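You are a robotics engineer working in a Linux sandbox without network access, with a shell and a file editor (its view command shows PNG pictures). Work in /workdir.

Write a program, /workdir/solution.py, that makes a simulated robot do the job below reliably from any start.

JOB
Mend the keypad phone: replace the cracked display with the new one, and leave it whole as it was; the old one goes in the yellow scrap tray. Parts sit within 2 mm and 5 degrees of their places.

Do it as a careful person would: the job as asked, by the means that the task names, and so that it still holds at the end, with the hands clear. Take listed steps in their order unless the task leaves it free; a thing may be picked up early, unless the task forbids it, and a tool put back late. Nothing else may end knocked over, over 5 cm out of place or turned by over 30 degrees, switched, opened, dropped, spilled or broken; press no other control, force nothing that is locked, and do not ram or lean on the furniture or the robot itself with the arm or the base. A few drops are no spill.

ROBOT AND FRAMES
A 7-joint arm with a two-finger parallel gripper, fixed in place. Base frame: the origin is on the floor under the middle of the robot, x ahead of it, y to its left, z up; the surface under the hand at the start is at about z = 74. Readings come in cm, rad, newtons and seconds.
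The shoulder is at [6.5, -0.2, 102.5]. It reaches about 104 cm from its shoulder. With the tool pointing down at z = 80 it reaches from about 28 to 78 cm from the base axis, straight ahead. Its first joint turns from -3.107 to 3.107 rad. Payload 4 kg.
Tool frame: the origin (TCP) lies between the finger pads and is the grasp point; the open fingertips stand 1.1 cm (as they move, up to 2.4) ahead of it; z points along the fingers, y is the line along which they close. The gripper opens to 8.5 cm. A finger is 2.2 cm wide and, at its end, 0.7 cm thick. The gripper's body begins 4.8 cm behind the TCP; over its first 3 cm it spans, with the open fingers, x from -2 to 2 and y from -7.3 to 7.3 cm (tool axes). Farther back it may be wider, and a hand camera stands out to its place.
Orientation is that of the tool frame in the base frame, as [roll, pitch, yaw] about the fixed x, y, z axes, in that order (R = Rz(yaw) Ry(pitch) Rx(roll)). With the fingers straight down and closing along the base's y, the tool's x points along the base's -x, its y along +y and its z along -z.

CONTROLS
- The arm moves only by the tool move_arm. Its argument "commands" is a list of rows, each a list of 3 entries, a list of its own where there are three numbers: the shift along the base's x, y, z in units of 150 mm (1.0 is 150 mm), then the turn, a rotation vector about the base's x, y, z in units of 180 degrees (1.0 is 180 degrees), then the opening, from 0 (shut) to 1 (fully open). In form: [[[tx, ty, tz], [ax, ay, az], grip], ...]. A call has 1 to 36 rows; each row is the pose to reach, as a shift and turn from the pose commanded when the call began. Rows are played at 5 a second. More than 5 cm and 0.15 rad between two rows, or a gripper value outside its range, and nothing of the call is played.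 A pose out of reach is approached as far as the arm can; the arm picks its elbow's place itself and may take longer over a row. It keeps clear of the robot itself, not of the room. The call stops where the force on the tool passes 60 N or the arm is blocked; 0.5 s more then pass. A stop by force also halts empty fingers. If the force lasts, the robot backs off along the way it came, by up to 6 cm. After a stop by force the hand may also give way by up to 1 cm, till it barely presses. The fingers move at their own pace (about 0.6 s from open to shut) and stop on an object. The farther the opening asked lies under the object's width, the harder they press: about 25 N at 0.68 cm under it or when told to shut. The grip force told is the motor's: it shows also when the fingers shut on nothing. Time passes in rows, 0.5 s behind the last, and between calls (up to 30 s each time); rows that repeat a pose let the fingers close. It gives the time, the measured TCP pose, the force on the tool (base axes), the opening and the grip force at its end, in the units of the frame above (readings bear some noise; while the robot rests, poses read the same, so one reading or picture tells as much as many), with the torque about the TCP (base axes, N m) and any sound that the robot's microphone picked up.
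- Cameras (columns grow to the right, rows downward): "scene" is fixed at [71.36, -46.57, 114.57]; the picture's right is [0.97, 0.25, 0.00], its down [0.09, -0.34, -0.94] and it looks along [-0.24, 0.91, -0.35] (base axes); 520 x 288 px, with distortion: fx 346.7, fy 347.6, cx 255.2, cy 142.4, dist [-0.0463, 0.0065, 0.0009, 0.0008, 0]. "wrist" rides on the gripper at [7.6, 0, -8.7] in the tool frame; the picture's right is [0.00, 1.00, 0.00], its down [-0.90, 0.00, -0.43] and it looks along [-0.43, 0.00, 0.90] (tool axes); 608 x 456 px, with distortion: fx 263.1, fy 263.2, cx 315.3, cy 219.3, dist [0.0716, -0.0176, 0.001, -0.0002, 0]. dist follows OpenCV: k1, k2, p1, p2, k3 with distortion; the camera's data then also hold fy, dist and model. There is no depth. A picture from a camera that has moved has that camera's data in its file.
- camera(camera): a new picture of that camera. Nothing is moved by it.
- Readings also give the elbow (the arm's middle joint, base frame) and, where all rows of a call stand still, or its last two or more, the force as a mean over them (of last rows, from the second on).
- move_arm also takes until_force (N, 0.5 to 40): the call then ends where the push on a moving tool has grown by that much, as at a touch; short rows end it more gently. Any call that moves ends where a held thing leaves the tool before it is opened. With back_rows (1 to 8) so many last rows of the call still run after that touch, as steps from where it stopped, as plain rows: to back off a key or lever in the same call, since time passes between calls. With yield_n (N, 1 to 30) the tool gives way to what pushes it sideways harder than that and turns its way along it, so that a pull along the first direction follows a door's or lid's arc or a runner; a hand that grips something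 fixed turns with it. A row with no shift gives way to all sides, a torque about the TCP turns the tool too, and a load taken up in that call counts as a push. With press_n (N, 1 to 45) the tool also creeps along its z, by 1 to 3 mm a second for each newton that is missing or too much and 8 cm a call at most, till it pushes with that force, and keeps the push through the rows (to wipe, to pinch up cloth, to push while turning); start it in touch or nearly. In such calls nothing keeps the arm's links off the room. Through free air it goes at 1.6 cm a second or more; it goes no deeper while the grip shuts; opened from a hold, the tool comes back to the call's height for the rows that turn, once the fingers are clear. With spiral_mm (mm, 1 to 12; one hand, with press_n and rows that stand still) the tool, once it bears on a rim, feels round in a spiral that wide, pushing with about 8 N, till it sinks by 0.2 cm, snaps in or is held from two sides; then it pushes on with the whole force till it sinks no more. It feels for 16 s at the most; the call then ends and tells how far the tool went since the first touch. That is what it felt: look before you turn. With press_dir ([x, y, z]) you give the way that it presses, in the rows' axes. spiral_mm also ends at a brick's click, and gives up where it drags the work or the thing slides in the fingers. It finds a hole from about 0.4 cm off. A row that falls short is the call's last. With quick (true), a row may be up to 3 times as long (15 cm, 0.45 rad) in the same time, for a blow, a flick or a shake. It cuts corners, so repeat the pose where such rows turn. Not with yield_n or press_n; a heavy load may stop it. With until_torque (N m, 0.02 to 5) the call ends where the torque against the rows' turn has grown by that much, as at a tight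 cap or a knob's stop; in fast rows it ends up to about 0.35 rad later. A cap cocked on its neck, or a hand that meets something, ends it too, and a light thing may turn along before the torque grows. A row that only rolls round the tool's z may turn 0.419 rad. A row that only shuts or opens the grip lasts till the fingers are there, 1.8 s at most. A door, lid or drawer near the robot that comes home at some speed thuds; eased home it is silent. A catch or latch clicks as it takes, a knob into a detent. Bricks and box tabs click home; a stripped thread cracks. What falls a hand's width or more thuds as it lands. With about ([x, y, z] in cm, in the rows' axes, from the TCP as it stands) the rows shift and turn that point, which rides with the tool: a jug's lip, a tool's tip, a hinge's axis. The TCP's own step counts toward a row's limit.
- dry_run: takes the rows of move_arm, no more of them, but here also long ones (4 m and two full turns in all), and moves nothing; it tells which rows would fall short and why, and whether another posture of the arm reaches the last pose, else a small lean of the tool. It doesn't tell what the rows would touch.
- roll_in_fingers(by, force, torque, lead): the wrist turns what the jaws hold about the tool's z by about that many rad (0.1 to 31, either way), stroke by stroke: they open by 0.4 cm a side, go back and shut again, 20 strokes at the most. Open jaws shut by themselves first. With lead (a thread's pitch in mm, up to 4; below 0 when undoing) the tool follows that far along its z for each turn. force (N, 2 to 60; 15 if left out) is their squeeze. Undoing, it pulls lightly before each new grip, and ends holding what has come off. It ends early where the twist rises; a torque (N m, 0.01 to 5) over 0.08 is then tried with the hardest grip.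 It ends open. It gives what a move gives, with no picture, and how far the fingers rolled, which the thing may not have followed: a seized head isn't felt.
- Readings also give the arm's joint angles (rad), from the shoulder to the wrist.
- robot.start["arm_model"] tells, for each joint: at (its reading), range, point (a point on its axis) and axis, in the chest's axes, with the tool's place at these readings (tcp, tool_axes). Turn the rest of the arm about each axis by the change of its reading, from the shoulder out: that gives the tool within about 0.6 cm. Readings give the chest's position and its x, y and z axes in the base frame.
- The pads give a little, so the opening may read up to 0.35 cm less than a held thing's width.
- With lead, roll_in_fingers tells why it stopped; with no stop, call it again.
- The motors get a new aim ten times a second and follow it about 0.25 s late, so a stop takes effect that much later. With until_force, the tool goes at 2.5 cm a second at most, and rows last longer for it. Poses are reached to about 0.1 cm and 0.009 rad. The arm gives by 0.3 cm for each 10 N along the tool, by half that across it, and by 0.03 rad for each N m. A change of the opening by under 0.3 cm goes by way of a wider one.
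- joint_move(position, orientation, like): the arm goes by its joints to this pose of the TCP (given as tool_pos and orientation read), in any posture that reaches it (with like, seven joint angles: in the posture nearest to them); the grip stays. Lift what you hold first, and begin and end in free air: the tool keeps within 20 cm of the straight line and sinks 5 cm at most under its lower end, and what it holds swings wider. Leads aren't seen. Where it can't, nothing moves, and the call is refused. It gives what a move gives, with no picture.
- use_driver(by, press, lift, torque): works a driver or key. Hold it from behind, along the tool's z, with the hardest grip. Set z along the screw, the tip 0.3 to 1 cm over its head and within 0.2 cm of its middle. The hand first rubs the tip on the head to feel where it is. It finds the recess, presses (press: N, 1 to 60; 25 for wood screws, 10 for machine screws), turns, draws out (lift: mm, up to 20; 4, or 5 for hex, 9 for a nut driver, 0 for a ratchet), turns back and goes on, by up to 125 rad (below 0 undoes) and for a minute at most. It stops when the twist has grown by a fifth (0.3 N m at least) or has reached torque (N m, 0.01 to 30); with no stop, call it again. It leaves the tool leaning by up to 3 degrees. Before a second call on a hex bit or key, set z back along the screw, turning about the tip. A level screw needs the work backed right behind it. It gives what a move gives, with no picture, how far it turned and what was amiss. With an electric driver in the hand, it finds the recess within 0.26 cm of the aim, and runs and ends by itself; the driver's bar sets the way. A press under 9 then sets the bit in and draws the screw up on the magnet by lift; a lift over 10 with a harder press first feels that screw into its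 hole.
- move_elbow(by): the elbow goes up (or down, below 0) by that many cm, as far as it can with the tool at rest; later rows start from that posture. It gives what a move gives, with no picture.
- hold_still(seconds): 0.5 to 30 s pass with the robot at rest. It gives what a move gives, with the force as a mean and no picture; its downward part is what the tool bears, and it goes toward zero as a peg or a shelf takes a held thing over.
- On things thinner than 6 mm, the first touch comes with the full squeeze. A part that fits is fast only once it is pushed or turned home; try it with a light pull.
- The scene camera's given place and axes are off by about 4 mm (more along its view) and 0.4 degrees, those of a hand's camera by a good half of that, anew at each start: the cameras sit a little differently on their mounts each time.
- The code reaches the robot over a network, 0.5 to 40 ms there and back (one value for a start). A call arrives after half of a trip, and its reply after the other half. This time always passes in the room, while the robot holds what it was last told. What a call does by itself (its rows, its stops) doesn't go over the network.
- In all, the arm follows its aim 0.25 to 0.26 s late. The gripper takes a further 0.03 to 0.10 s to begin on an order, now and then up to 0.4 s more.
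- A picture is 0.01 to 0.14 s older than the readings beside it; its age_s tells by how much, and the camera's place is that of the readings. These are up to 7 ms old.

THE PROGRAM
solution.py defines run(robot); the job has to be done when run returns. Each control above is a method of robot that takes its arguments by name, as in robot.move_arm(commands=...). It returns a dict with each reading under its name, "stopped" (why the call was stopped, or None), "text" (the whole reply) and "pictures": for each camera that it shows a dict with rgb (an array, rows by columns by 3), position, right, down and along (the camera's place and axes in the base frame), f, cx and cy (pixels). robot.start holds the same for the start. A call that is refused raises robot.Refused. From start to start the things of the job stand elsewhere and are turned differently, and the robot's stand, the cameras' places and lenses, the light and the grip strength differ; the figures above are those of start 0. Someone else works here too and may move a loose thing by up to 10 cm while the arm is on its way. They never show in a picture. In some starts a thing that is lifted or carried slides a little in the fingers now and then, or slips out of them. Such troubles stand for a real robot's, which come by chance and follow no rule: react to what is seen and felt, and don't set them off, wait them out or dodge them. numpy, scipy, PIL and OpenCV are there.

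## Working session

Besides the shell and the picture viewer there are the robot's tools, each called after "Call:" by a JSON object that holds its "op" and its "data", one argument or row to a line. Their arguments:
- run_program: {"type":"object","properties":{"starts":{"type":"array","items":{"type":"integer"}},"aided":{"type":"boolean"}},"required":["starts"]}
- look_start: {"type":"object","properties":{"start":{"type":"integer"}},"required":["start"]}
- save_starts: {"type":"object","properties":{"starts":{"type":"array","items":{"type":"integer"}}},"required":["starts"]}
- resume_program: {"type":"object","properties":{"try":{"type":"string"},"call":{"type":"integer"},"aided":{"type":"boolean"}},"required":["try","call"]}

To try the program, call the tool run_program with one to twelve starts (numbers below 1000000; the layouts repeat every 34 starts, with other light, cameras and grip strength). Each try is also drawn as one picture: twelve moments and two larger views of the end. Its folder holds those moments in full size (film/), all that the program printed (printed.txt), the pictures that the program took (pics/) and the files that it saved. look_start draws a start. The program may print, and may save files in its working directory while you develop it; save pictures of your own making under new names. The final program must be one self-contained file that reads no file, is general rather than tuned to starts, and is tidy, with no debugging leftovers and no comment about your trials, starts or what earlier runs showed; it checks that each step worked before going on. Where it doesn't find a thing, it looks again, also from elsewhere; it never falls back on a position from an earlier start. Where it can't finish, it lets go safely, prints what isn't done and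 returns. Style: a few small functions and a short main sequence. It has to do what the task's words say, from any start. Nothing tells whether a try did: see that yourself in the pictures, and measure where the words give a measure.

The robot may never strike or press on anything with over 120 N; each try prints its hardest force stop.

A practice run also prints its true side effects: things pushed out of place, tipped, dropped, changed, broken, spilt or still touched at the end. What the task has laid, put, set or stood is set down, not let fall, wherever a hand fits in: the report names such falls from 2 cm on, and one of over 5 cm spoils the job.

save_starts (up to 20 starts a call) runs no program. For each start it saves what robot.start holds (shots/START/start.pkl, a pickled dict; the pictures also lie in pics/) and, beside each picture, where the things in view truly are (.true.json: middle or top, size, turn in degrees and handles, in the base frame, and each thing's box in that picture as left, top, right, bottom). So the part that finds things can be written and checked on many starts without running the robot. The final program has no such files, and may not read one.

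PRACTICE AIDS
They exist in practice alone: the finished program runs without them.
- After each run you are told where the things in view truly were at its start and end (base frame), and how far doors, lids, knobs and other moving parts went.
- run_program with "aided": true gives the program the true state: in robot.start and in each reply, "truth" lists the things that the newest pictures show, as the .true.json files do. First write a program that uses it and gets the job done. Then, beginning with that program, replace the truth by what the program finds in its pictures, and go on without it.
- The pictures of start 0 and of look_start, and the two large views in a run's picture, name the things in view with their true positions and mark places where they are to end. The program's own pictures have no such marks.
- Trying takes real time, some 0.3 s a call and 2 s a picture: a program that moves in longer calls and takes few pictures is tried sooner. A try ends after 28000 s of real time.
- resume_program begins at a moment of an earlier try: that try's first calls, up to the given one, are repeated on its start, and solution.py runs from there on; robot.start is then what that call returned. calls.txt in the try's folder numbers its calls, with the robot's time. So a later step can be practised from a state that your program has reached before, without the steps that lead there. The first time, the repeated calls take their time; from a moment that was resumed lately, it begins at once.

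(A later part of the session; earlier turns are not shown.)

View /workdir/pics/m_scene0.png

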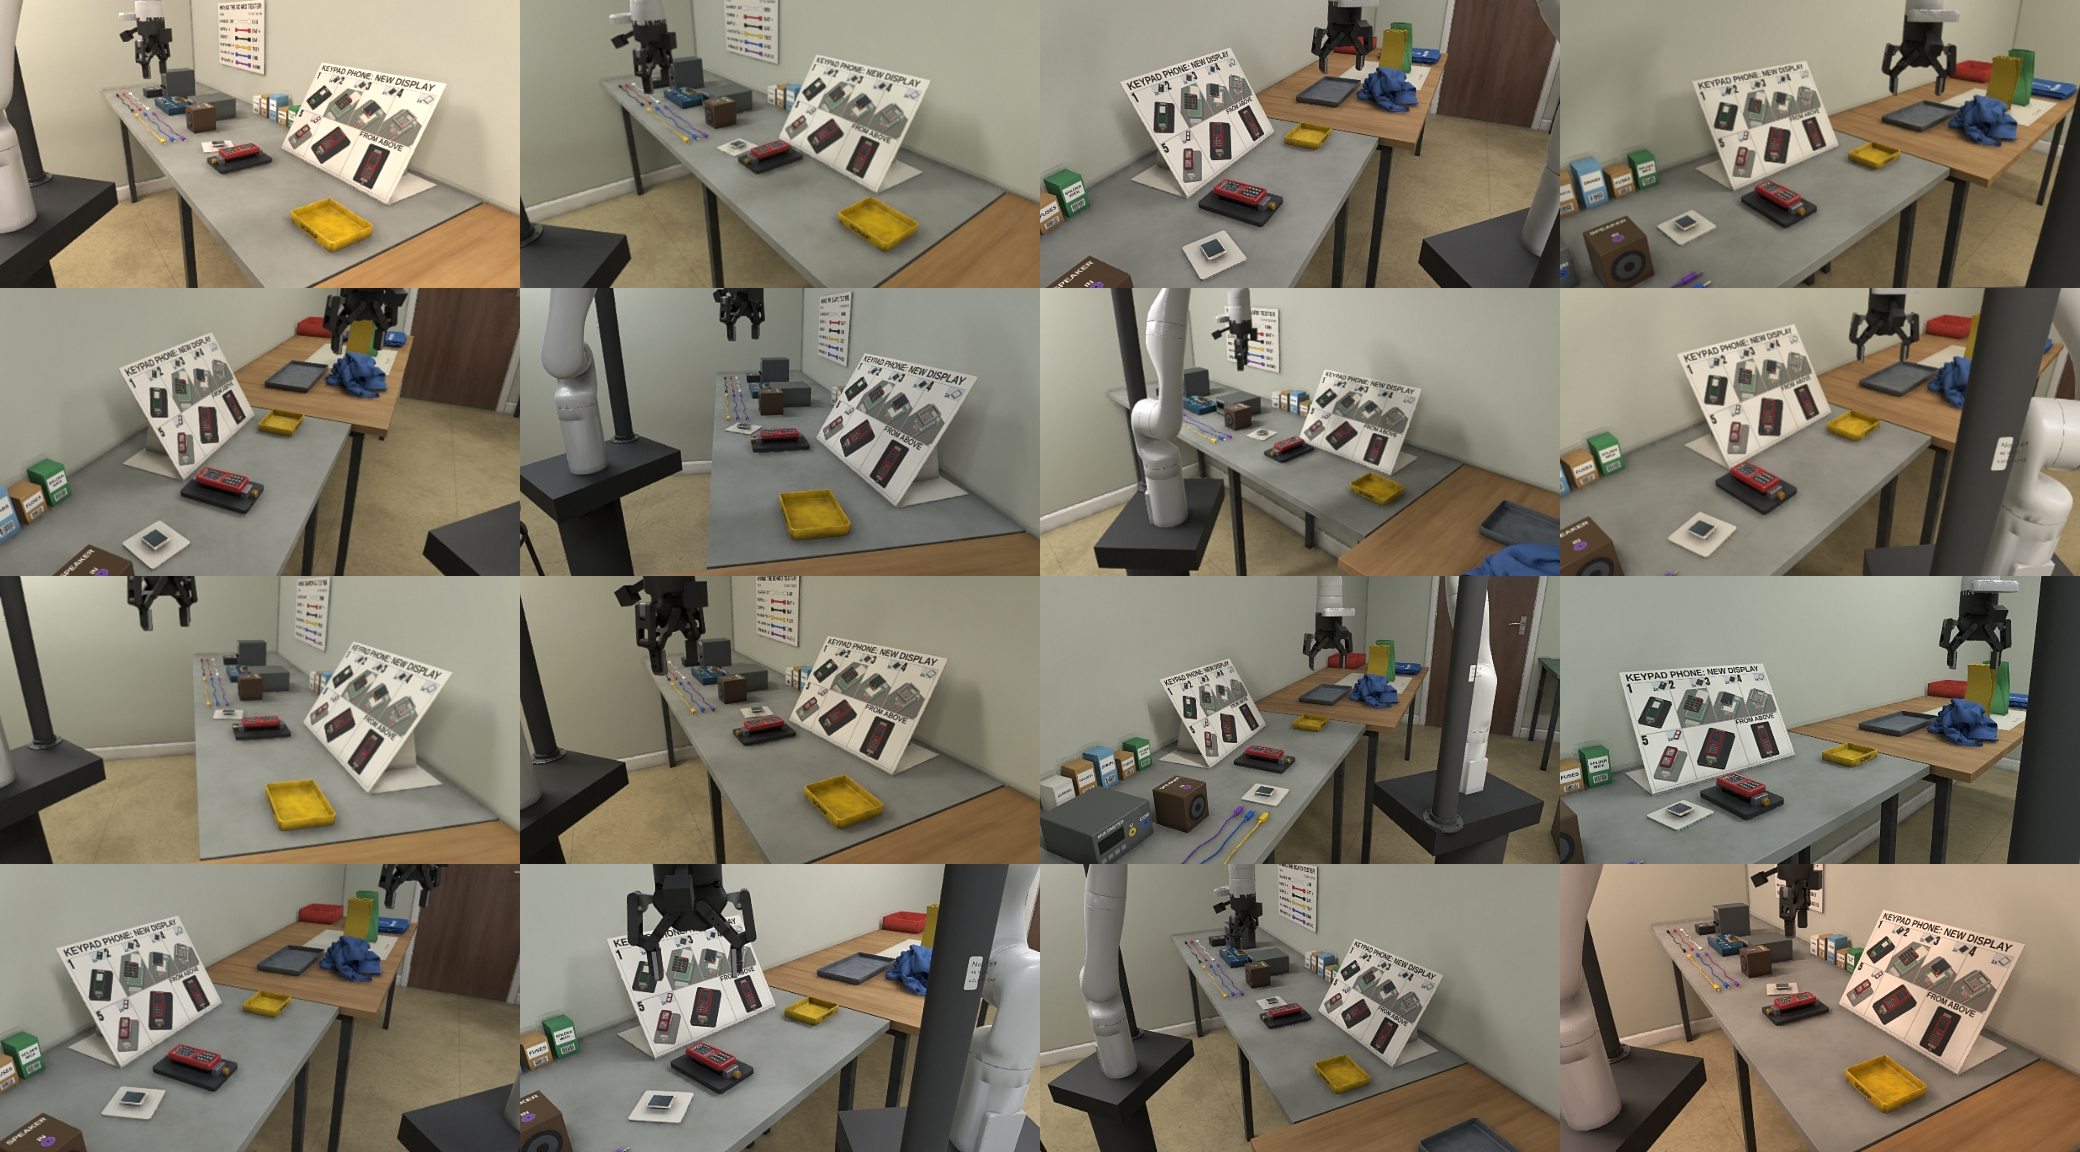

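View /workdir/pics/m_wrist0.png

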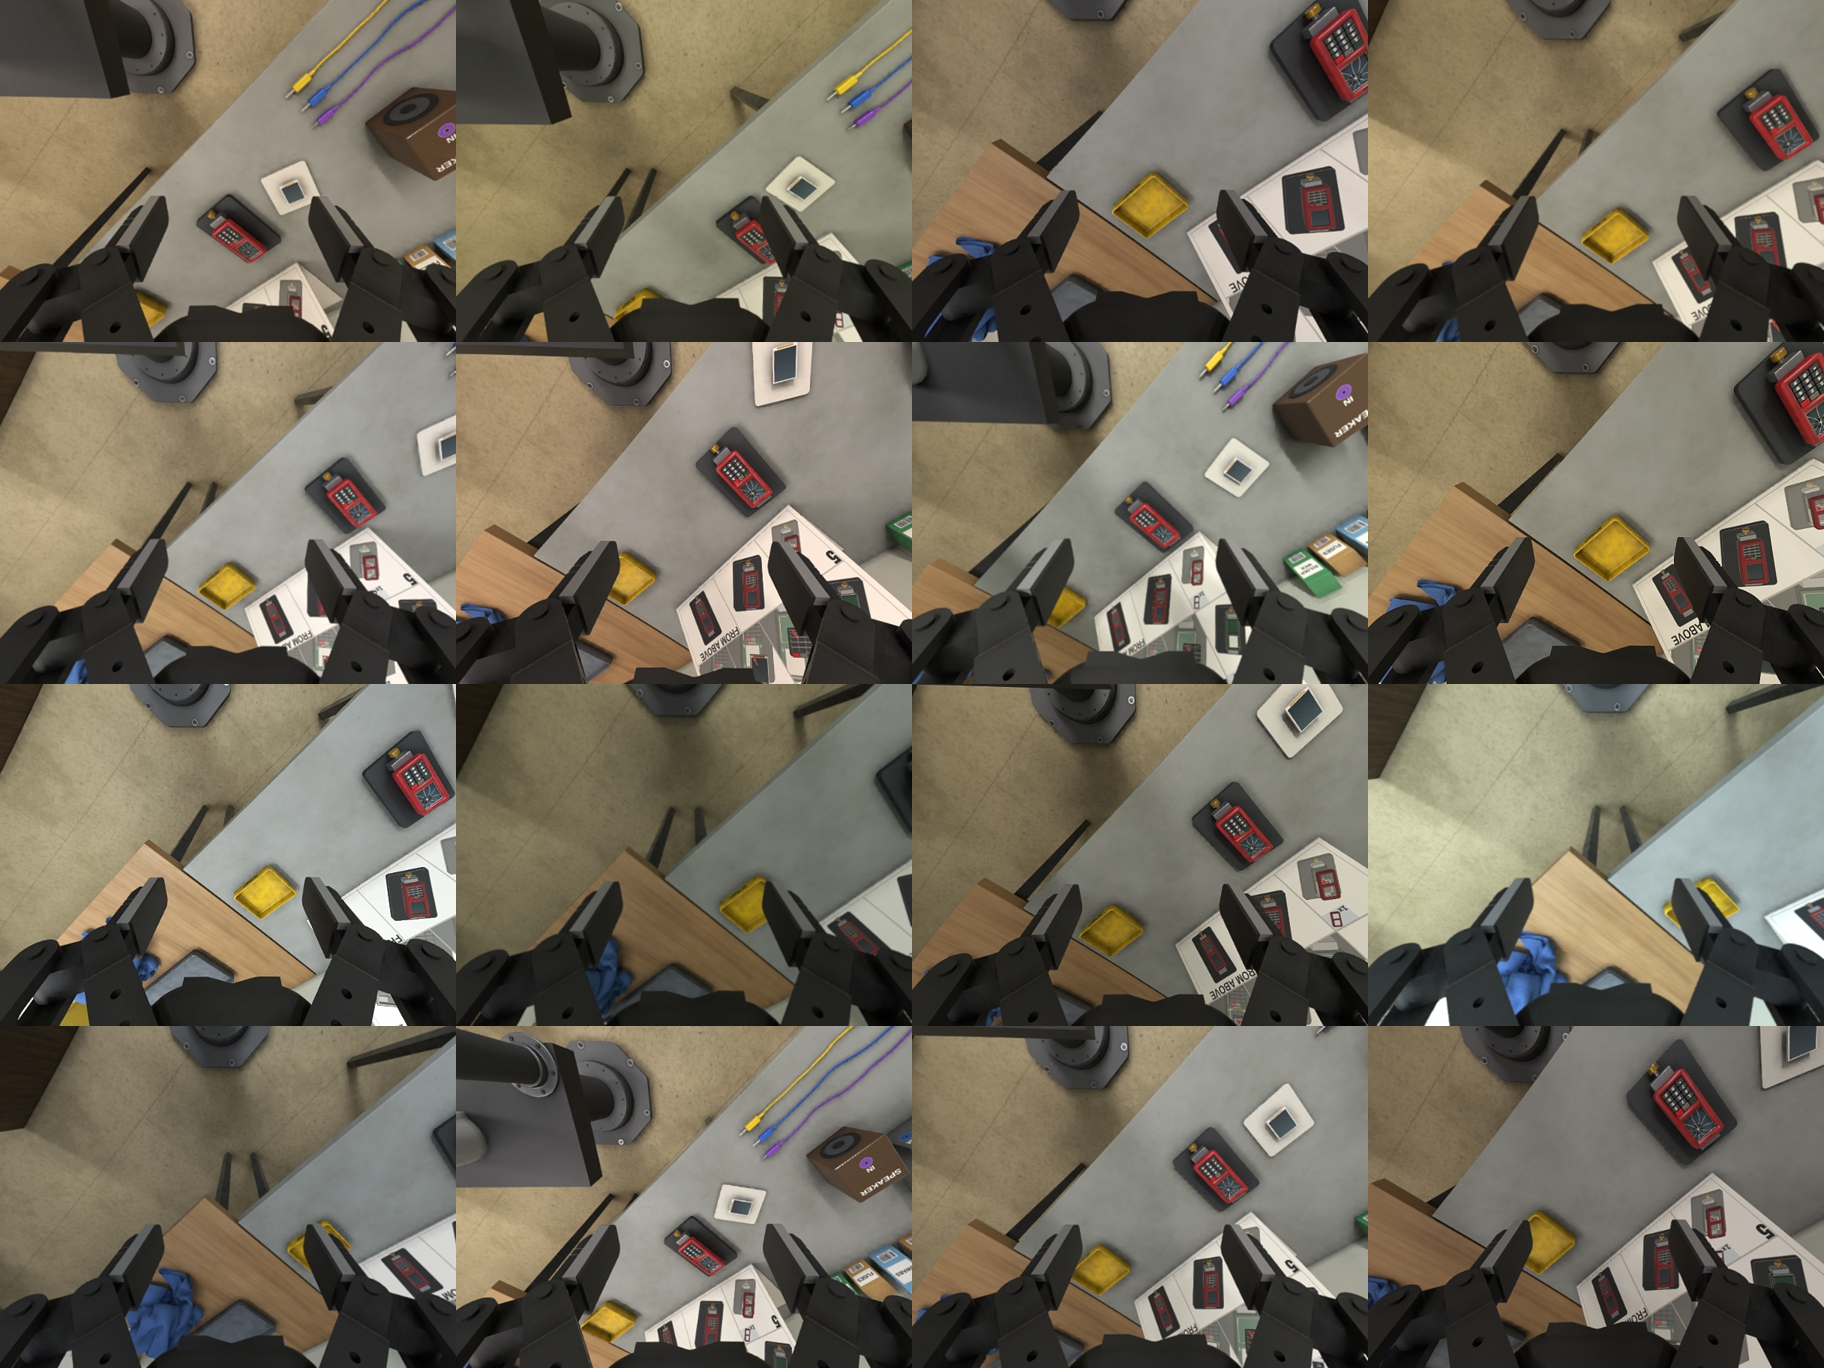

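```bash
cd /workdir; for s in 2 7 15 29; do python3 -c "
import json
for c in ('scene','wrist'):
  for t in json.load(open('shots/$s/pics/000_%s.true.json'%c))['things']: print(c,t)
"; echo; done | head -50; for s in 0 1 2 3 4 5; do python3 -c "
import pickle,numpy as np
d=pickle.load(open('shots/$s/start.pkl','rb'))
from scipy.spatial.transform import Rotation as Ro
R=Ro.from_euler('xyz',d['orientation']).as_matrix()
w=d['pictures']['wrist']
print(R.T@(w['position']-d['tool_pos']),R.T@w['right'],R.T@w['along'],w['f'],w['cx'],w['cy'],w['dist'],w['rgb'].shape)
"; done
```

```text
scene {'name': 'new display', 'centre': [26.4, 61.3, 75.5], 'size': [3.6, 4.6, 0.3], 'yaw': -75.0, 'tilt': 0, 'foot_top_z': [75.3, 75.6], 'box': [160, 238, 187, 261]}
scene {'name': 'phone keypad', 'centre': [38.3, 51.1, 78.1], 'size': [3.7, 4.3, 0.9], 'yaw': -45.0, 'tilt': 0, 'foot_top_z': [77.6, 78.5], 'box': [199, 186, 222, 198]}
scene {'name': 'display retainer', 'centre': [42.0, 54.7, 77.9], 'size': [4.2, 5.2, 0.7], 'yaw': -45.0, 'tilt': 0, 'foot_top_z': [77.6, 78.3]}
scene {'name': 'red front shell', 'centre': [40.3, 53.0, 77.9], 'size': [5.0, 11.4, 1.1], 'yaw': -45.0, 'tilt': 0, 'foot_top_z': [77.3, 78.4], 'box': [174, 179, 227, 205]}
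scene {'name': 'cracked display', 'centre': [42.0, 54.7, 78.0], 'size': [3.6, 4.6, 0.3], 'yaw': -45.0, 'tilt': 0, 'foot_top_z': [77.8, 78.2], 'box': [179, 181, 201, 192]}
scene {'name': 'scrap', 'top': [67.9, 25.5, 74.4], 'size': [12.4, 10.4], 'yaw': -45.0}
scene {'name': 'yellow scrap tray', 'centre': [67.9, 25.5, 75.2], 'size': [13.0, 11.0, 2.4], 'yaw': -45.0, 'tilt': 0, 'foot_top_z': [74.0, 76.4], 'box': [244, 122, 292, 150]}
scene {'name': 'clamped keypad phone', 'centre': [40.2, 53.0, 76.0], 'size': [10.4, 17.0, 4.0], 'yaw': -45.0, 'tilt': 0, 'foot_top_z': [74.0, 78.0], 'box': [158, 188, 243, 227]}
scene {'name': 'repair leaflet', 'centre': [68.4, 56.0, 87.3], 'size': [42.0, 19.3, 26.5], 'yaw': -46.0, 'tilt': 0, 'foot_top_z': [74.0, 100.5], 'box': [79, 47, 234, 199]}
wrist {'name': 'new display', 'centre': [26.4, 61.3, 75.5], 'size': [3.6, 4.6, 0.3], 'yaw': -75.0, 'tilt': 0, 'foot_top_z': [75.3, 75.6]}
wrist {'name': 'phone keypad', 'centre': [38.3, 51.1, 78.1], 'size': [3.7, 4.3, 0.9], 'yaw': -45.0, 'tilt': 0, 'foot_top_z': [77.6, 78.5], 'box': [547, 24, 602, 87]}
wrist {'name': 'display retainer', 'centre': [42.0, 54.7, 77.9], 'size': [4.2, 5.2, 0.7], 'yaw': -45.0, 'tilt': 0, 'foot_top_z': [77.6, 78.3], 'box': [588, 69, 621, 123]}
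wrist {'name': 'red front shell', 'centre': [40.3, 53.0, 77.9], 'size': [5.0, 11.4, 1.1], 'yaw': -45.0, 'tilt': 0, 'foot_top_z': [77.3, 78.4], 'box': [528, 11, 632, 135]}
wrist {'name': 'cracked display', 'centre': [42.0, 54.7, 78.0], 'size': [3.6, 4.6, 0.3], 'yaw': -45.0, 'tilt': 0, 'foot_top_z': [77.8, 78.2], 'box': [572, 69, 620, 123]}
wrist {'name': 'scrap', 'top': [67.9, 25.5, 74.4], 'size': [12.4, 10.4], 'yaw': -45.0}
wrist {'name': 'yellow scrap tray', 'centre': [67.9, 25.5, 75.2], 'size': [13.0, 11.0, 2.4], 'yaw': -45.0, 'tilt': 0, 'foot_top_z': [74.0, 76.4], 'box': [267, 229, 369, 318]}
wrist {'name': 'clamped keypad phone', 'centre': [40.2, 53.0, 76.0], 'size': [10.4, 17.0, 4.0], 'yaw': -45.0, 'tilt': 0, 'foot_top_z': [74.0, 78.0], 'box': [475, -24, 640, 163]}
wrist {'name': 'repair leaflet', 'centre': [68.4, 56.0, 87.3], 'size': [42.0, 19.3, 26.5], 'yaw': -46.0, 'tilt': 0, 'foot_top_z': [74.0, 100.5], 'box': [366, 137, 642, 464]}

scene {'name': 'new display', 'centre': [22.9, 51.9, 75.5], 'size': [3.6, 4.6, 0.3], 'yaw': -33.0, 'tilt': 0, 'foot_top_z': [75.3, 75.6], 'box': [126, 231, 157, 252]}
scene {'name': 'phone keypad', 'centre': [34.8, 40.5, 78.1], 'size': [3.7, 4.3, 0.9], 'yaw': -45.0, 'tilt': 0, 'foot_top_z': [77.6, 78.5], 'box': [191, 183, 215, 197]}
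scene {'name': 'display retainer', 'centre': [38.5, 44.1, 77.9], 'size': [4.2, 5.2, 0.7], 'yaw': -45.0, 'tilt': 0, 'foot_top_z': [77.6, 78.3]}
scene {'name': 'red front shell', 'centre': [36.8, 42.4, 77.9], 'size': [5.0, 11.4, 1.1], 'yaw': -45.0, 'tilt': 0, 'foot_top_z': [77.3, 78.4], 'box': [170, 173, 219, 204]}
scene {'name': 'cracked display', 'centre': [38.5, 44.1, 78.0], 'size': [3.6, 4.6, 0.3], 'yaw': -45.0, 'tilt': 0, 'foot_top_z': [77.8, 78.2], 'box': [176, 176, 198, 188]}
scene {'name': 'scrap', 'top': [64.3, 14.9, 74.4], 'size': [12.4, 10.4], 'yaw': -45.0}
scene {'name': 'yellow scrap tray', 'centre': [64.3, 14.9, 75.2], 'size': [13.0, 11.0, 2.4], 'yaw': -45.0, 'tilt': 0, 'foot_top_z': [74.0, 76.4], 'box': [267, 122, 320, 153]}
scene {'name': 'clamped keypad phone', 'centre': [36.7, 42.4, 76.0], 'size': [10.4, 17.0, 4.0], 'yaw': -45.0, 'tilt': 0, 'foot_top_z': [74.0, 78.0], 'box': [155, 182, 237, 227]}
scene {'name': 'repair leaflet', 'centre': [67.0, 41.6, 87.3], 'size': [42.0, 19.3, 26.5], 'yaw': -44.0, 'tilt': 0, 'foot_top_z': [74.0, 100.5], 'box': [116, 36, 271, 182]}
wrist {'name': 'new display', 'centre': [22.9, 51.9, 75.5], 'size': [3.6, 4.6, 0.3], 'yaw': -33.0, 'tilt': 0, 'foot_top_z': [75.3, 75.6]}
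wrist {'name': 'phone keypad', 'centre': [34.8, 40.5, 78.1], 'size': [3.7, 4.3, 0.9], 'yaw': -45.0, 'tilt': 0, 'foot_top_z': [77.6, 78.5], 'box': [560, 26, 616, 89]}
wrist {'name': 'display retainer', 'centre': [38.5, 44.1, 77.9], 'size': [4.2, 5.2, 0.7], 'yaw': -45.0, 'tilt': 0, 'foot_top_z': [77.6, 78.3], 'box': [599, 71, 633, 125]}
wrist {'name': 'red front shell', 'centre': [36.8, 42.4, 77.9], 'size': [5.0, 11.4, 1.1], 'yaw': -45.0, 'tilt': 0, 'foot_top_z': [77.3, 78.4], 'box': [541, 14, 641, 138]}
wrist {'name': 'cracked display', 'centre': [38.5, 44.1, 78.0], 'size': [3.6, 4.6, 0.3], 'yaw': -45.0, 'tilt': 0, 'foot_top_z': [77.8, 78.2], 'box': [584, 72, 632, 125]}
wrist {'name': 'scrap', 'top': [64.3, 14.9, 74.4], 'size': [12.4, 10.4], 'yaw': -45.0}
wrist {'name': 'yellow scrap tray', 'centre': [64.3, 14.9, 75.2], 'size': [13.0, 11.0, 2.4], 'yaw': -45.0, 'tilt': 0, 'foot_top_z': [74.0, 76.4], 'box': [274, 231, 376, 319]}
wrist {'name': 'clamped keypad phone', 'centre': [36.7, 42.4, 76.0], 'size': [10.4, 17.0, 4.0], 'yaw': -45.0, 'tilt': 0, 'foot_top_z': [74.0, 78.0], 'box': [485, -24, 641, 165]}
wrist {'name': 'repair leaflet', 'centre': [67.0, 41.6, 87.3], 'size': [42.0, 19.3, 26.5], 'yaw': -44.0, 'tilt': 0, 'foot_top_z': [74.0, 100.5], 'box': [352, 155, 642, 464]}

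scene {'name': 'new display', 'centre': [20.6, 63.9, 75.5], 'size': [3.6, 4.6, 0.3], 'yaw': -68.0, 'tilt': 0, 'foot_top_z': [75.3, 75.6], 'box': [215, 119, 230, 125]}
scene {'name': 'phone keypad', 'centre': [27.7, 47.5, 78.1], 'size': [3.7, 4.3, 0.9], 'yaw': -45.0, 'tilt': 0, 'foot_top_z': [77.6, 78.5], 'box': [217, 132, 235, 140]}
scene {'name': 'display retainer', 'centre': [31.4, 51.2, 77.9], 'size': [4.2, 5.2, 0.7], 'yaw': -45.0, 'tilt': 0, 'foot_top_z': [77.6, 78.3]}
scene {'name': 'red front shell', 'centre': [29.7, 49.5, 77.9], 'size': [5.0, 11.4, 1.1], 'yaw': -45.0, 'tilt': 0, 'foot_top_z': [77.3, 78.4], 'box': [214, 127, 256, 145]}
scene {'name': 'cracked display', 'centre': [31.4, 51.2, 78.0], 'size': [3.6, 4.6, 0.3], 'yaw': -45.0, 'tilt': 0, 'foot_top_z': [77.8, 78.2], 'box': [235, 130, 251, 136]}
scene {'name': 'scrap', 'top': [57.3, 21.9, 74.4], 'size': [12.4, 10.4], 'yaw': -45.0}
scene {'name': 'clamped keypad phone', 'centre': [29.6, 49.4, 76.0], 'size': [10.4, 17.0, 4.0], 'yaw': -45.0, 'tilt': 0, 'foot_top_z': [74.0, 78.0], 'box': [202, 134, 269, 162]}
scene {'name': 'repair leaflet', 'centre': [62.9, 50.5, 87.3], 'size': [42.0, 19.3, 26.5], 'yaw': -42.0, 'tilt': 0, 'foot_top_z': [74.0, 100.5], 'box': [279, 45, 466, 212]}
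scene {'name': 'yellow scrap tray', 'centre': [57.3, 21.9, 75.2], 'size': [13.0, 11.0, 2.4], 'yaw': -45.0, 'tilt': 0, 'foot_top_z': [74.0, 76.4], 'box': [286, 191, 367, 250]}
scene {'name': 'display rest', 'centre': [20.6, 63.9, 74.6], 'size': [9.0, 10.0, 1.3], 'yaw': -68.0, 'tilt': 0, 'foot_top_z': [74.0, 75.3], 'box': [206, 119, 238, 132]}
wrist {'name': 'new display', 'centre': [20.6, 63.9, 75.5], 'size': [3.6, 4.6, 0.3], 'yaw': -68.0, 'tilt': 0, 'foot_top_z': [75.3, 75.6], 'box': [557, -21, 601, 48]}
wrist {'name': 'phone keypad', 'centre': [27.7, 47.5, 78.1], 'size': [3.7, 4.3, 0.9], 'yaw': -45.0, 'tilt': 0, 'foot_top_z': [77.6, 78.5], 'box': [390, 66, 440, 122]}
[ 7.39998309  0.03784049 -8.73002396] [-1.10734634e-03  9.99999930e-01  2.07346523e-04] [-4.29999516e-01 -7.40051741e-04  9.02900597e-01] 263.1 315.3 219.3 [ 0.0716 -0.0176  0.001  -0.0002  0.    ] (456, 608, 3)
[ 7.45997901 -0.05821266 -8.72996703] [ 6.07346382e-04  9.99999423e-01 -9.92653387e-04] [-0.43099976  0.00121038  0.90239944] 263.1 315.3 219.3 [ 0.0716 -0.0176  0.001  -0.0002  0.    ] (456, 608, 3)
[ 7.38000463e+00 -4.16789270e-04 -8.79000179e+00] [-2.92653608e-04  1.00000006e+00  1.92653627e-04] [-4.30200221e-01 -2.89948054e-04  9.02699987e-01] 263.1 315.3 219.3 [ 0.0716 -0.0176  0.001  -0.0002  0.    ] (456, 608, 3)
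[ 7.53008899 -0.22212427 -8.7598699 ] [ 7.92653501e-04  9.99999815e-01 -1.29265367e-03] [-0.42990041  0.00145999  0.90289929] 263.1 315.3 219.3 [ 0.0716 -0.0176  0.001  -0.0002  0.    ] (456, 608, 3)
[ 7.6000564   0.14208392 -8.73991733] [0.00240735 0.99999762 0.00279265] [-0.42970045 -0.00156013  0.90299923] 263.1 315.3 219.3 [ 0.0716 -0.0176  0.001  -0.0002  0.    ] (456, 608, 3)
[ 7.54010535  0.17035154 -8.74010249] [-3.07346287e-04  9.99999886e-01 -1.09265368e-03] [-4.29499865e-01  8.89770048e-04  9.03099631e-01] 263.1 315.3 219.3 [ 0.0716 -0.0176  0.001  -0.0002  0.    ] (456, 608, 3)
```

```bash
cd /workdir; mkdir -p dev; cat > dev/lib.py <<'E'
import numpy as np, cv2, pickle
from scipy.spatial.transform import Rotation as Rot

def rz(a): return Rot.from_euler('z',a).as_matrix()
DOWN=np.diag([-1.,1.,-1.])
class Arm:
    def __init__(s,robot):
        s.r=robot; s.last=robot.start; s.grip=min(1,s.last['finger_gap']/8.5); s.sync(); s.n=0
        s.truth={}
        s.note(s.last)
    def note(s,rep):
        for t in rep.get('truth',[]) or []:
            s.truth[t['name']]=t
    def sync(s):
        s.p=s.pos.copy(); s.R=s.rot.copy()
    @property
    def pos(s): return np.array(s.last['tool_pos'],float)
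    @property
    def rot(s): return Rot.from_euler('xyz',s.last['orientation']).as_matrix()
    def go(s,p=None,R=None,gap=None,step=4.0,hold=0,rstep=0.13,**kw):
        p=s.p if p is None else np.array(p,float); R=s.R if R is None else R
        g=s.grip if gap is None else gap/8.5
        d=p-s.p; w=Rot.from_matrix(R@s.R.T).as_rotvec()
        n=max(1,int(np.ceil(max(np.linalg.norm(d)/step,np.linalg.norm(w)/rstep))))
        if n+hold>36:
            f=30/n
            s.go(s.p+d*f,Rot.from_rotvec(w*f).as_matrix()@s.R,gap,step,0,rstep,**kw)
            if s.last['stopped']: return s.last
            return s.go(p,R,gap,step,hold,rstep,**kw)
        rows=[[(d*min(1,k/n)/15).tolist(),(w*min(1,k/n)/np.pi).tolist(),float(g)] for k in range(1,n+1+hold)]
        s.last=s.r.move_arm(commands=rows,**kw); s.grip=g
        s.note(s.last)
        if s.last['stopped'] or 'press_n' in kw: s.sync()
        else: s.p=p.copy(); s.R=R
        return s.last
    def pic(s,name=None,cam='wrist'):
        rep=s.r.camera(camera=cam); s.note(rep)
        P=rep['pictures'][cam]
        if name:
            pickle.dump(dict(pic=P,tool_pos=s.last['tool_pos'],orientation=s.last['orientation'],gap=s.last['finger_gap'],truth=rep.get('truth')),open(name+'.pkl','wb'))
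            cv2.imwrite(name+'.png',P['rgb'][...,::-1])
        return P
    def say(s,tag=''):
        l=s.last
        print(tag,'t',l['time_s'],'pos',l['tool_pos'],'ori',l['orientation'],'F',l['contact_force'],'T',l['ft_torque'],'gap',l['finger_gap'],'gf',l['gripper_force'],'stop',l['stopped'],[x for x in l['text'].split('\n') if not x.startswith(('time_s','tool_pos','orient','contact_f','ft_t','finger_g','gripper_f','joint a','elbow','chest'))])
def campose(target,dist,az,el):
    """tool pose so the wrist camera looks at target from dist; az heading of view, el angle below horizontal"""
    R=rz(az)@Rot.from_euler('y',-(np.arcsin(0.903)-el)).as_matrix()@DOWN
    al=R@np.array([-.43,0,.903])
    c=np.array(target)-al*dist
    return c-R@np.array([7.6,0,-8.7]),R
E
cat > dev/e1.py <<'E'
def run(robot):
    a=Arm(robot)
    print(robot.start['truth'])
    T=a.truth
    ph=np.array(T['red front shell']['centre']); F=rz(np.radians(-45))
    lf=np.array(T['repair leaflet']['centre'])
    az=np.radians(45)
    p,R=campose(lf,32,az,np.radians(45)); a.go(p,R); a.say(); a.pic('leaf0')
    for i,dx in enumerate((-13,0,13)):
        for j,(dy,dz) in enumerate(((3,4),(-4,-6))):
            p,R=campose(lf+F@[dx,dy,dz],19,az,np.radians(45)); a.go(p,R); a.say(); a.pic(f'leaf_{i}{j}')
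    a.go(ph+[0,0,14],rz(az)@DOWN); a.pic('ph0')
    a.go(ph+[0,0,6],rz(az)@DOWN); a.pic('ph1')
    a.go(ph+F@[0,3,3],rz(az)@DOWN); a.pic('ph2')
    a.go(ph+F@[0,7,3.],rz(az)@DOWN); a.pic('ph3')
    a.go(ph+F@[0,0,8],rz(az)@DOWN);
    a.go(ph+F@[0,0,8],rz(az-np.pi/2)@DOWN);a.pic('ph4')
    a.go(ph+F@[-5,0,2.],rz(az-np.pi/2)@DOWN);a.pic('ph5')
    a.go(ph+F@[-10,0,0.],rz(az-np.pi/2)@DOWN);a.pic('ph6')
    a.go(ph+F@[-10,0,8.],rz(az-np.pi/2)@DOWN)
    nd=np.array(T['new display']['centre']); az=np.radians(T['new display']['yaw']+90)
    a.go(nd+[0,0,10],rz(az)@DOWN); a.go(nd+[0,0,3],rz(az)@DOWN); a.pic('nd0')
    a.go(nd+rz(az)@[4,0,3],rz(az)@DOWN); a.pic('nd1')
    a.go(nd+rz(az)@[-4,0,1.5],rz(az)@DOWN); a.pic('nd2')
    print(a.truth)
E
cat dev/lib.py dev/e1.py > solution.py
```

```text
(no output)
```

Call:
{"op": "run_program", "data": {
  "starts": [7],
  "aided": true
}}

```text
start 7: the program ran to its end; ended at 30 s after 37 calls; force stops 0; side effects: kp display is still touched; picture: runs/004_start7/film.png
truly, at the start (base frame, cm): new display middle [22.9, 51.9, 75.5], turned -33.0 degrees; phone keypad middle [34.8, 40.5, 78.1], turned -45.0 degrees; display retainer middle [38.5, 44.1, 77.9], turned -45.0 degrees; red front shell middle [36.8, 42.4, 77.9], turned -45.0 degrees; cracked display middle [38.5, 44.1, 78.0], turned -45.0 degrees; scrap top [64.3, 14.9, 74.4], turned -45.0 degrees; yellow scrap tray middle [64.3, 14.9, 75.2], turned -45.0 degrees; clamped keypad phone middle [36.7, 42.4, 76.0], turned -45.0 degrees; repair leaflet middle [67.0, 41.6, 87.3], turned -44.0 degrees
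truly, at the end (base frame, cm): new display middle [18.9, 50.0, 75.3], turned -24.0 degrees; phone keypad middle [35.6, 41.2, 78.1], turned -44.0 degrees; red front shell middle [37.5, 43.2, 77.8], turned -44.0 degrees; cracked display middle [39.1, 44.9, 78.0], turned -44.0 degrees; scrap top [64.3, 14.9, 74.4], turned -45.0 degrees; display rest middle [17.9, 46.7, 74.6], turned -29.0 degrees; purple test plug middle [11.9, 56.4, 74.5], turned 45.0 degrees; blue test plug middle [9.0, 54.4, 74.6], turned 45.0 degrees; yellow test plug middle [6.8, 51.5, 74.6], turned 45.0 degrees; test speaker middle [13.4, 69.3, 78.5], turned -45.0 degrees; clamped keypad phone middle [37.4, 43.1, 76.0], turned -44.0 degrees; stock carton of wick middle [48.7, 79.3, 78.2], turned -47.0 degrees; stock carton of fuses middle [44.0, 83.9, 77.3], turned -41.0 degrees; stock carton of swabs middle [39.4, 88.6, 79.2], turned -44.0 degrees
foot_top_z': [74.7, 75.7]}, 'phone keypad': {'name': 'phone keypad', 'centre': [35.6, 41.2, 78.1], 'size': [3.7, 4.3, 0.9], 'yaw': -44.0, 'tilt': 0, 'foot_top_z': [77.6, 78.5]}, 'display retainer': {'name': 'display retainer', 'centre': [39.2, 44.9, 77.9], 'size': [4.2, 5.2, 0.7], 'yaw': -44.0, 'tilt': 0, 'foot_top_z': [77.6, 78.3]}, 'red front shell': {'name': 'red front shell', 'centre': [37.5, 43.2, 77.8], 'size': [5.0, 11.4, 1.1], 'yaw': -44.0, 'tilt': 0, 'foot_top_z': [77.3, 78.4]}, 'cracked display': {'name': 'cracked display', 'centre': [39.1, 44.9, 78.0], 'size': [3.6, 4.6, 0.3], 'yaw': -44.0, 'tilt': 0, 'foot_top_z': [77.8, 78.2]}, 'scrap': {'name': 'scrap', 'top': [64.3, 14.9, 74.4], 'size': [12.4, 10.4], 'yaw': -45.0}, 'yellow scrap tray': {'name': 'yellow scrap tray', 'centre': [64.3, 14.9, 75.2], 'size': [13.0, 11.0, 2.4], 'yaw': -45.0, 'tilt':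 0, 'foot_top_z': [74.0, 76.4]}, 'clamped keypad phone': {'name': 'clamped keypad phone', 'centre': [37.4, 43.1, 76.0], 'size': [10.4, 17.0, 4.0], 'yaw': -44.0, 'tilt': 0, 'foot_top_z': [74.0, 78.0]}, 'repair leaflet': {'name': 'repair leaflet', 'centre': [67.0, 41.6, 87.3], 'size': [42.0, 19.3, 26.5], 'yaw': -44.0, 'tilt': 0, 'foot_top_z': [74.0, 100.5]}, 'stock carton of wick': {'name': 'stock carton of wick', 'centre': [48.7, 79.3, 78.2], 'size': [5.2, 5.8, 8.4], 'yaw': -47.0, 'tilt': 0, 'foot_top_z': [74.0, 82.4]}, 'stock carton of fuses': {'name': 'stock carton of fuses', 'centre': [44.0, 83.9, 77.3], 'size': [5.2, 5.8, 6.6], 'yaw': -41.0, 'tilt': 0, 'foot_top_z': [74.0, 80.6]}, 'display rest': {'name': 'display rest', 'centre': [17.9, 46.7, 74.6], 'size': [9.0, 10.0, 1.3], 'yaw': -29.0, 'tilt': 0, 'foot_top_z': [74.0, 75.3]}, 'purple test plug': {'name': 'purple test plug', 'centre': [11.9, 56.4, 74.5], 'size': [1.1, 1.1, 5.2], 'yaw': 45.0, 'tilt': 90, 'foot_top_z': [74.0, 75.1]}, 'test speaker': {'name': 'test speaker', 'centre': [13.4, 69.3, 78.5], 'size': [8.0, 9.0, 9.0], 'yaw': -45.0, 'tilt': 0, 'foot_top_z': [74.0, 83.0]}, 'blue test plug': {'name': 'blue test plug', 'centre': [9.0, 54.4, 74.6], 'size': [1.2, 1.2, 5.4], 'yaw': 45.0, 'tilt': 90, 'foot_top_z': [74.0, 75.2]}, 'stock carton of swabs': {'name': 'stock carton of swabs', 'centre': [39.4, 88.6, 79.2], 'size': [5.2, 5.8, 10.4], 'yaw': -44.0, 'tilt': 0, 'foot_top_z': [74.0, 84.4]}, 'yellow test plug': {'name': 'yellow test plug', 'centre': [6.8, 51.5, 74.6], 'size': [1.2, 1.2, 5.4], 'yaw': 45.0, 'tilt': 90, 'foot_top_z': [74.0, 75.2]}}
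```

```bash
cd /workdir/runs/004_start7; ls . film pics; cut -c1-300 printed.txt | head -12; cat calls.txt | cut -c1-200
```

```text
.:
calls.txt
film
film.png
leaf0.pkl
leaf0.png
leaf_00.pkl
leaf_00.png
leaf_01.pkl
leaf_01.png
leaf_10.pkl
leaf_10.png
leaf_11.pkl
leaf_11.png
leaf_20.pkl
leaf_20.png
leaf_21.pkl
leaf_21.png
nd0.pkl
nd0.png
nd1.pkl
nd1.png
nd2.pkl
nd2.png
ph0.pkl
ph0.png
ph1.pkl
ph1.png
ph2.pkl
ph2.png
ph3.pkl
ph3.png
ph4.pkl
ph4.png
ph5.pkl
ph5.png
ph6.pkl
ph6.png
pics
printed.txt
solution.py

film:
00_0s.png
01_7s.png
02_7s.png
03_12s.png
04_12s.png
05_17s.png
06_17s.png
07_22s.png
08_22s.png
09_28s.png
10_28s.png
11_30s.png

pics:
000_scene.json
000_scene.png
000_wrist.json
000_wrist.png
002_wrist.json
002_wrist.png
004_wrist.json
004_wrist.png
006_wrist.json
006_wrist.png
009_wrist.json
009_wrist.png
011_wrist.json
011_wrist.png
013_wrist.json
013_wrist.png
016_wrist.json
016_wrist.png
018_wrist.json
018_wrist.png
020_wrist.json
020_wrist.png
022_wrist.json
022_wrist.png
025_wrist.json
025_wrist.png
028_wrist.json
028_wrist.png
031_wrist.json
031_wrist.png
033_wrist.json
033_wrist.png
038_wrist.json
038_wrist.png
040_wrist.json
040_wrist.png
042_wrist.json
042_wrist.png
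[{'name': 'new display', 'centre': [22.9, 51.9, 75.5], 'size': [3.6, 4.6, 0.3], 'yaw': -33.0, 'tilt': 0, 'foot_top_z': [75.3, 75.6]}, {'name': 'phone keypad', 'centre': [34.8, 40.5, 78.1], 'size': [3.7, 4.3, 0.9], 'yaw': -45.0, 'tilt': 0, 'foot_top_z': [77.6, 78.5]}, {'name': 'display retainer', 'ce
 t 2.1 pos [58.08, 32.95, 104.31] ori [-3.14, 0.338, -2.353] F [0.3, 0.5, 0.5] T [0.01, 0.01, 0.01] gap 8.52 gf 0.1 stop None ["joints allow a turn about the tool's z of: [6.283, -0.175]"]
 t 3.6 pos [57.55, 50.51, 99.38] ori [-3.14, 0.337, -2.355] F [-0.1, 0.1, 0.2] T [-0.02, -0.02, 0.01] gap 8.52 gf 0.0 stop None ["joints allow a turn about the tool's z of: [6.283, -0.175]"]
 t 5.0 pos [52.67, 45.61, 89.25] ori [-3.14, 0.342, -2.354] F [-0.3, 0.0, 0.5] T [0.02, 0.0, -0.01] gap 8.52 gf 0.1 stop None ["joints allow a turn about the tool's z of: [6.283, -0.524]"]
 t 6.7 pos [66.63, 41.46, 98.82] ori [3.141, 0.339, -2.354] F [0.9, 0.2, 0.2] T [-0.02, -0.03, 0.01] gap 8.52 gf 0.0 stop None ["joints allow a turn about the tool's z of: [6.283, 0.0]"]
 t 8.2 pos [61.77, 36.44, 89.0] ori [-3.14, 0.342, -2.354] F [-0.2, -0.2, -0.4] T [0.03, 0.03, -0.01] gap 8.52 gf 0.0 stop None ["joints allow a turn about the tool's z of: [6.283, -0.349]"]
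 t 10.5 pos [72.39, 33.38, 96.44] ori [3.14, 0.342, -2.355] F [-0.8, 0.4, 0.4] T [0.01, -0.02, 0.0] gap 8.52 gf 0.0 stop None ['out of reach, approached as far as the arm can: row 4 (row 4: joint 7 at its end (1 is at the shoulder); short by 1.0 cm and 0.0 rad)', "joints allow a turn about the tool'
 t 11.8 pos [67.26, 28.25, 86.45] ori [3.14, 0.342, -2.358] F [-0.3, 0.1, -0.3] T [0.01, -0.03, -0.02] gap 8.52 gf 0.0 stop None ["joints allow a turn about the tool's z of: [6.109, -0.175]"]
{'new display': {'name': 'new display', 'centre': [18.9, 50.0, 75.2], 'size': [3.6, 4.6, 0.3], 'yaw': -24.0, 'tilt': 8, 'foot_top_z': [74.7, 75.7]}, 'phone keypad': {'name': 'phone keypad', 'centre': [35.6, 41.2, 78.1], 'size': [3.7, 4.3, 0.9], 'yaw': -44.0, 'tilt': 0, 'foot_top_z': [77.6, 78.5]}, '
1 2.1 s move_arm
2 2.1 s camera
3 3.6 s move_arm
4 3.6 s camera
5 5.0 s move_arm
6 5.0 s camera
7 6.7 s move_arm
8 6.7 s camera
9 8.2 s move_arm
10 8.2 s camera
11 10.5 s move_arm
12 10.5 s camera
13 11.8 s move_arm
14 11.9 s camera
15 14.4 s move_arm
16 14.4 s camera
17 15.5 s move_arm
18 15.5 s camera
19 16.4 s move_arm
20 16.4 s camera
21 17.2 s move_arm
22 17.2 s camera
23 18.3 s move_arm
24 21.4 s move_arm
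25 21.5 s camera
26 22.4 s move_arm
27 22.4 s camera
28 23.4 s move_arm
29 23.4 s camera
30 24.3 s move_arm
31 27.6 s move_arm
32 28.5 s move_arm
33 28.5 s camera
34 29.3 s move_arm
35 29.3 s camera
36 30.4 s move_arm
37 30.4 s camera
```

View /workdir/runs/004_start7/film.png

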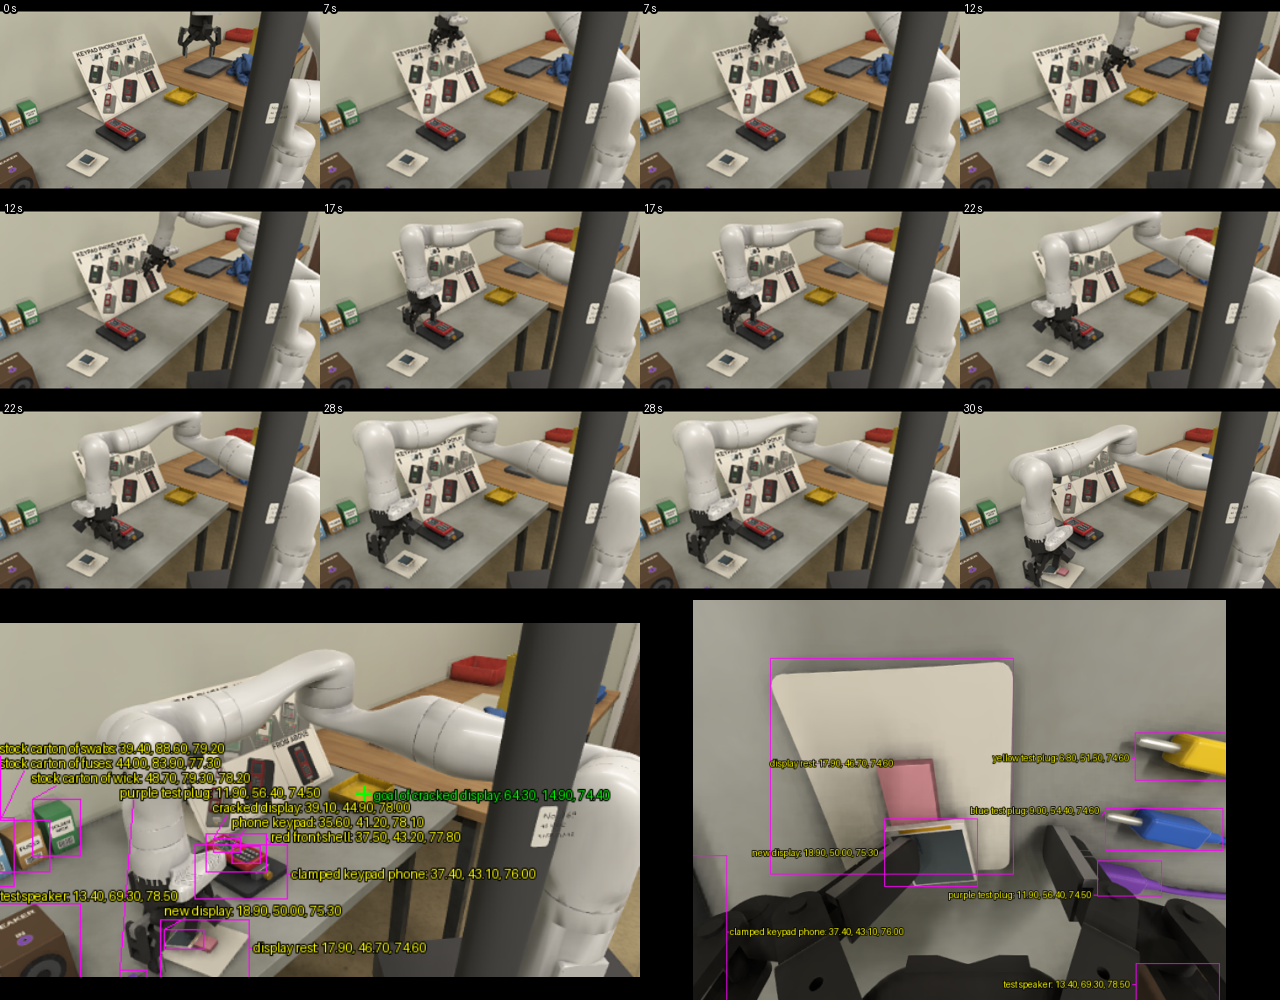

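```bash
cd /workdir; cat > dev/mont.py <<'E'
import sys
from PIL import Image
out,n,sc=sys.argv[1],int(sys.argv[2]),float(sys.argv[3]); fs=sys.argv[4:]
ims=[Image.open(f).convert('RGB') for f in fs]
w,h=int(max(i.width for i in ims)*sc),int(max(i.height for i in ims)*sc)
im=Image.new('RGB',(w*n,h*((len(ims)+n-1)//n)))
for k,i in enumerate(ims): im.paste(i.resize((int(i.width*sc),int(i.height*sc)),Image.LANCZOS),(w*(k%n),h*(k//n)))
im.save(out)
E
cd runs/004_start7; python3 -c "
from PIL import Image
for n in 'leaf0 leaf_00 leaf_01 leaf_10 leaf_11 leaf_20 leaf_21'.split(): Image.open(n+'.png').rotate(180).save(n+'r.png')
"; python3 ../../dev/mont.py ../../pics/a.png 2 1.6 leaf0r.png leaf_00r.png leaf_10r.png leaf_01r.png;  python3 ../../dev/mont.py ../../pics/b.png 2 1.6 ph1.png ph2.png ph5.png ph6.png
```

```text
(no output)
```

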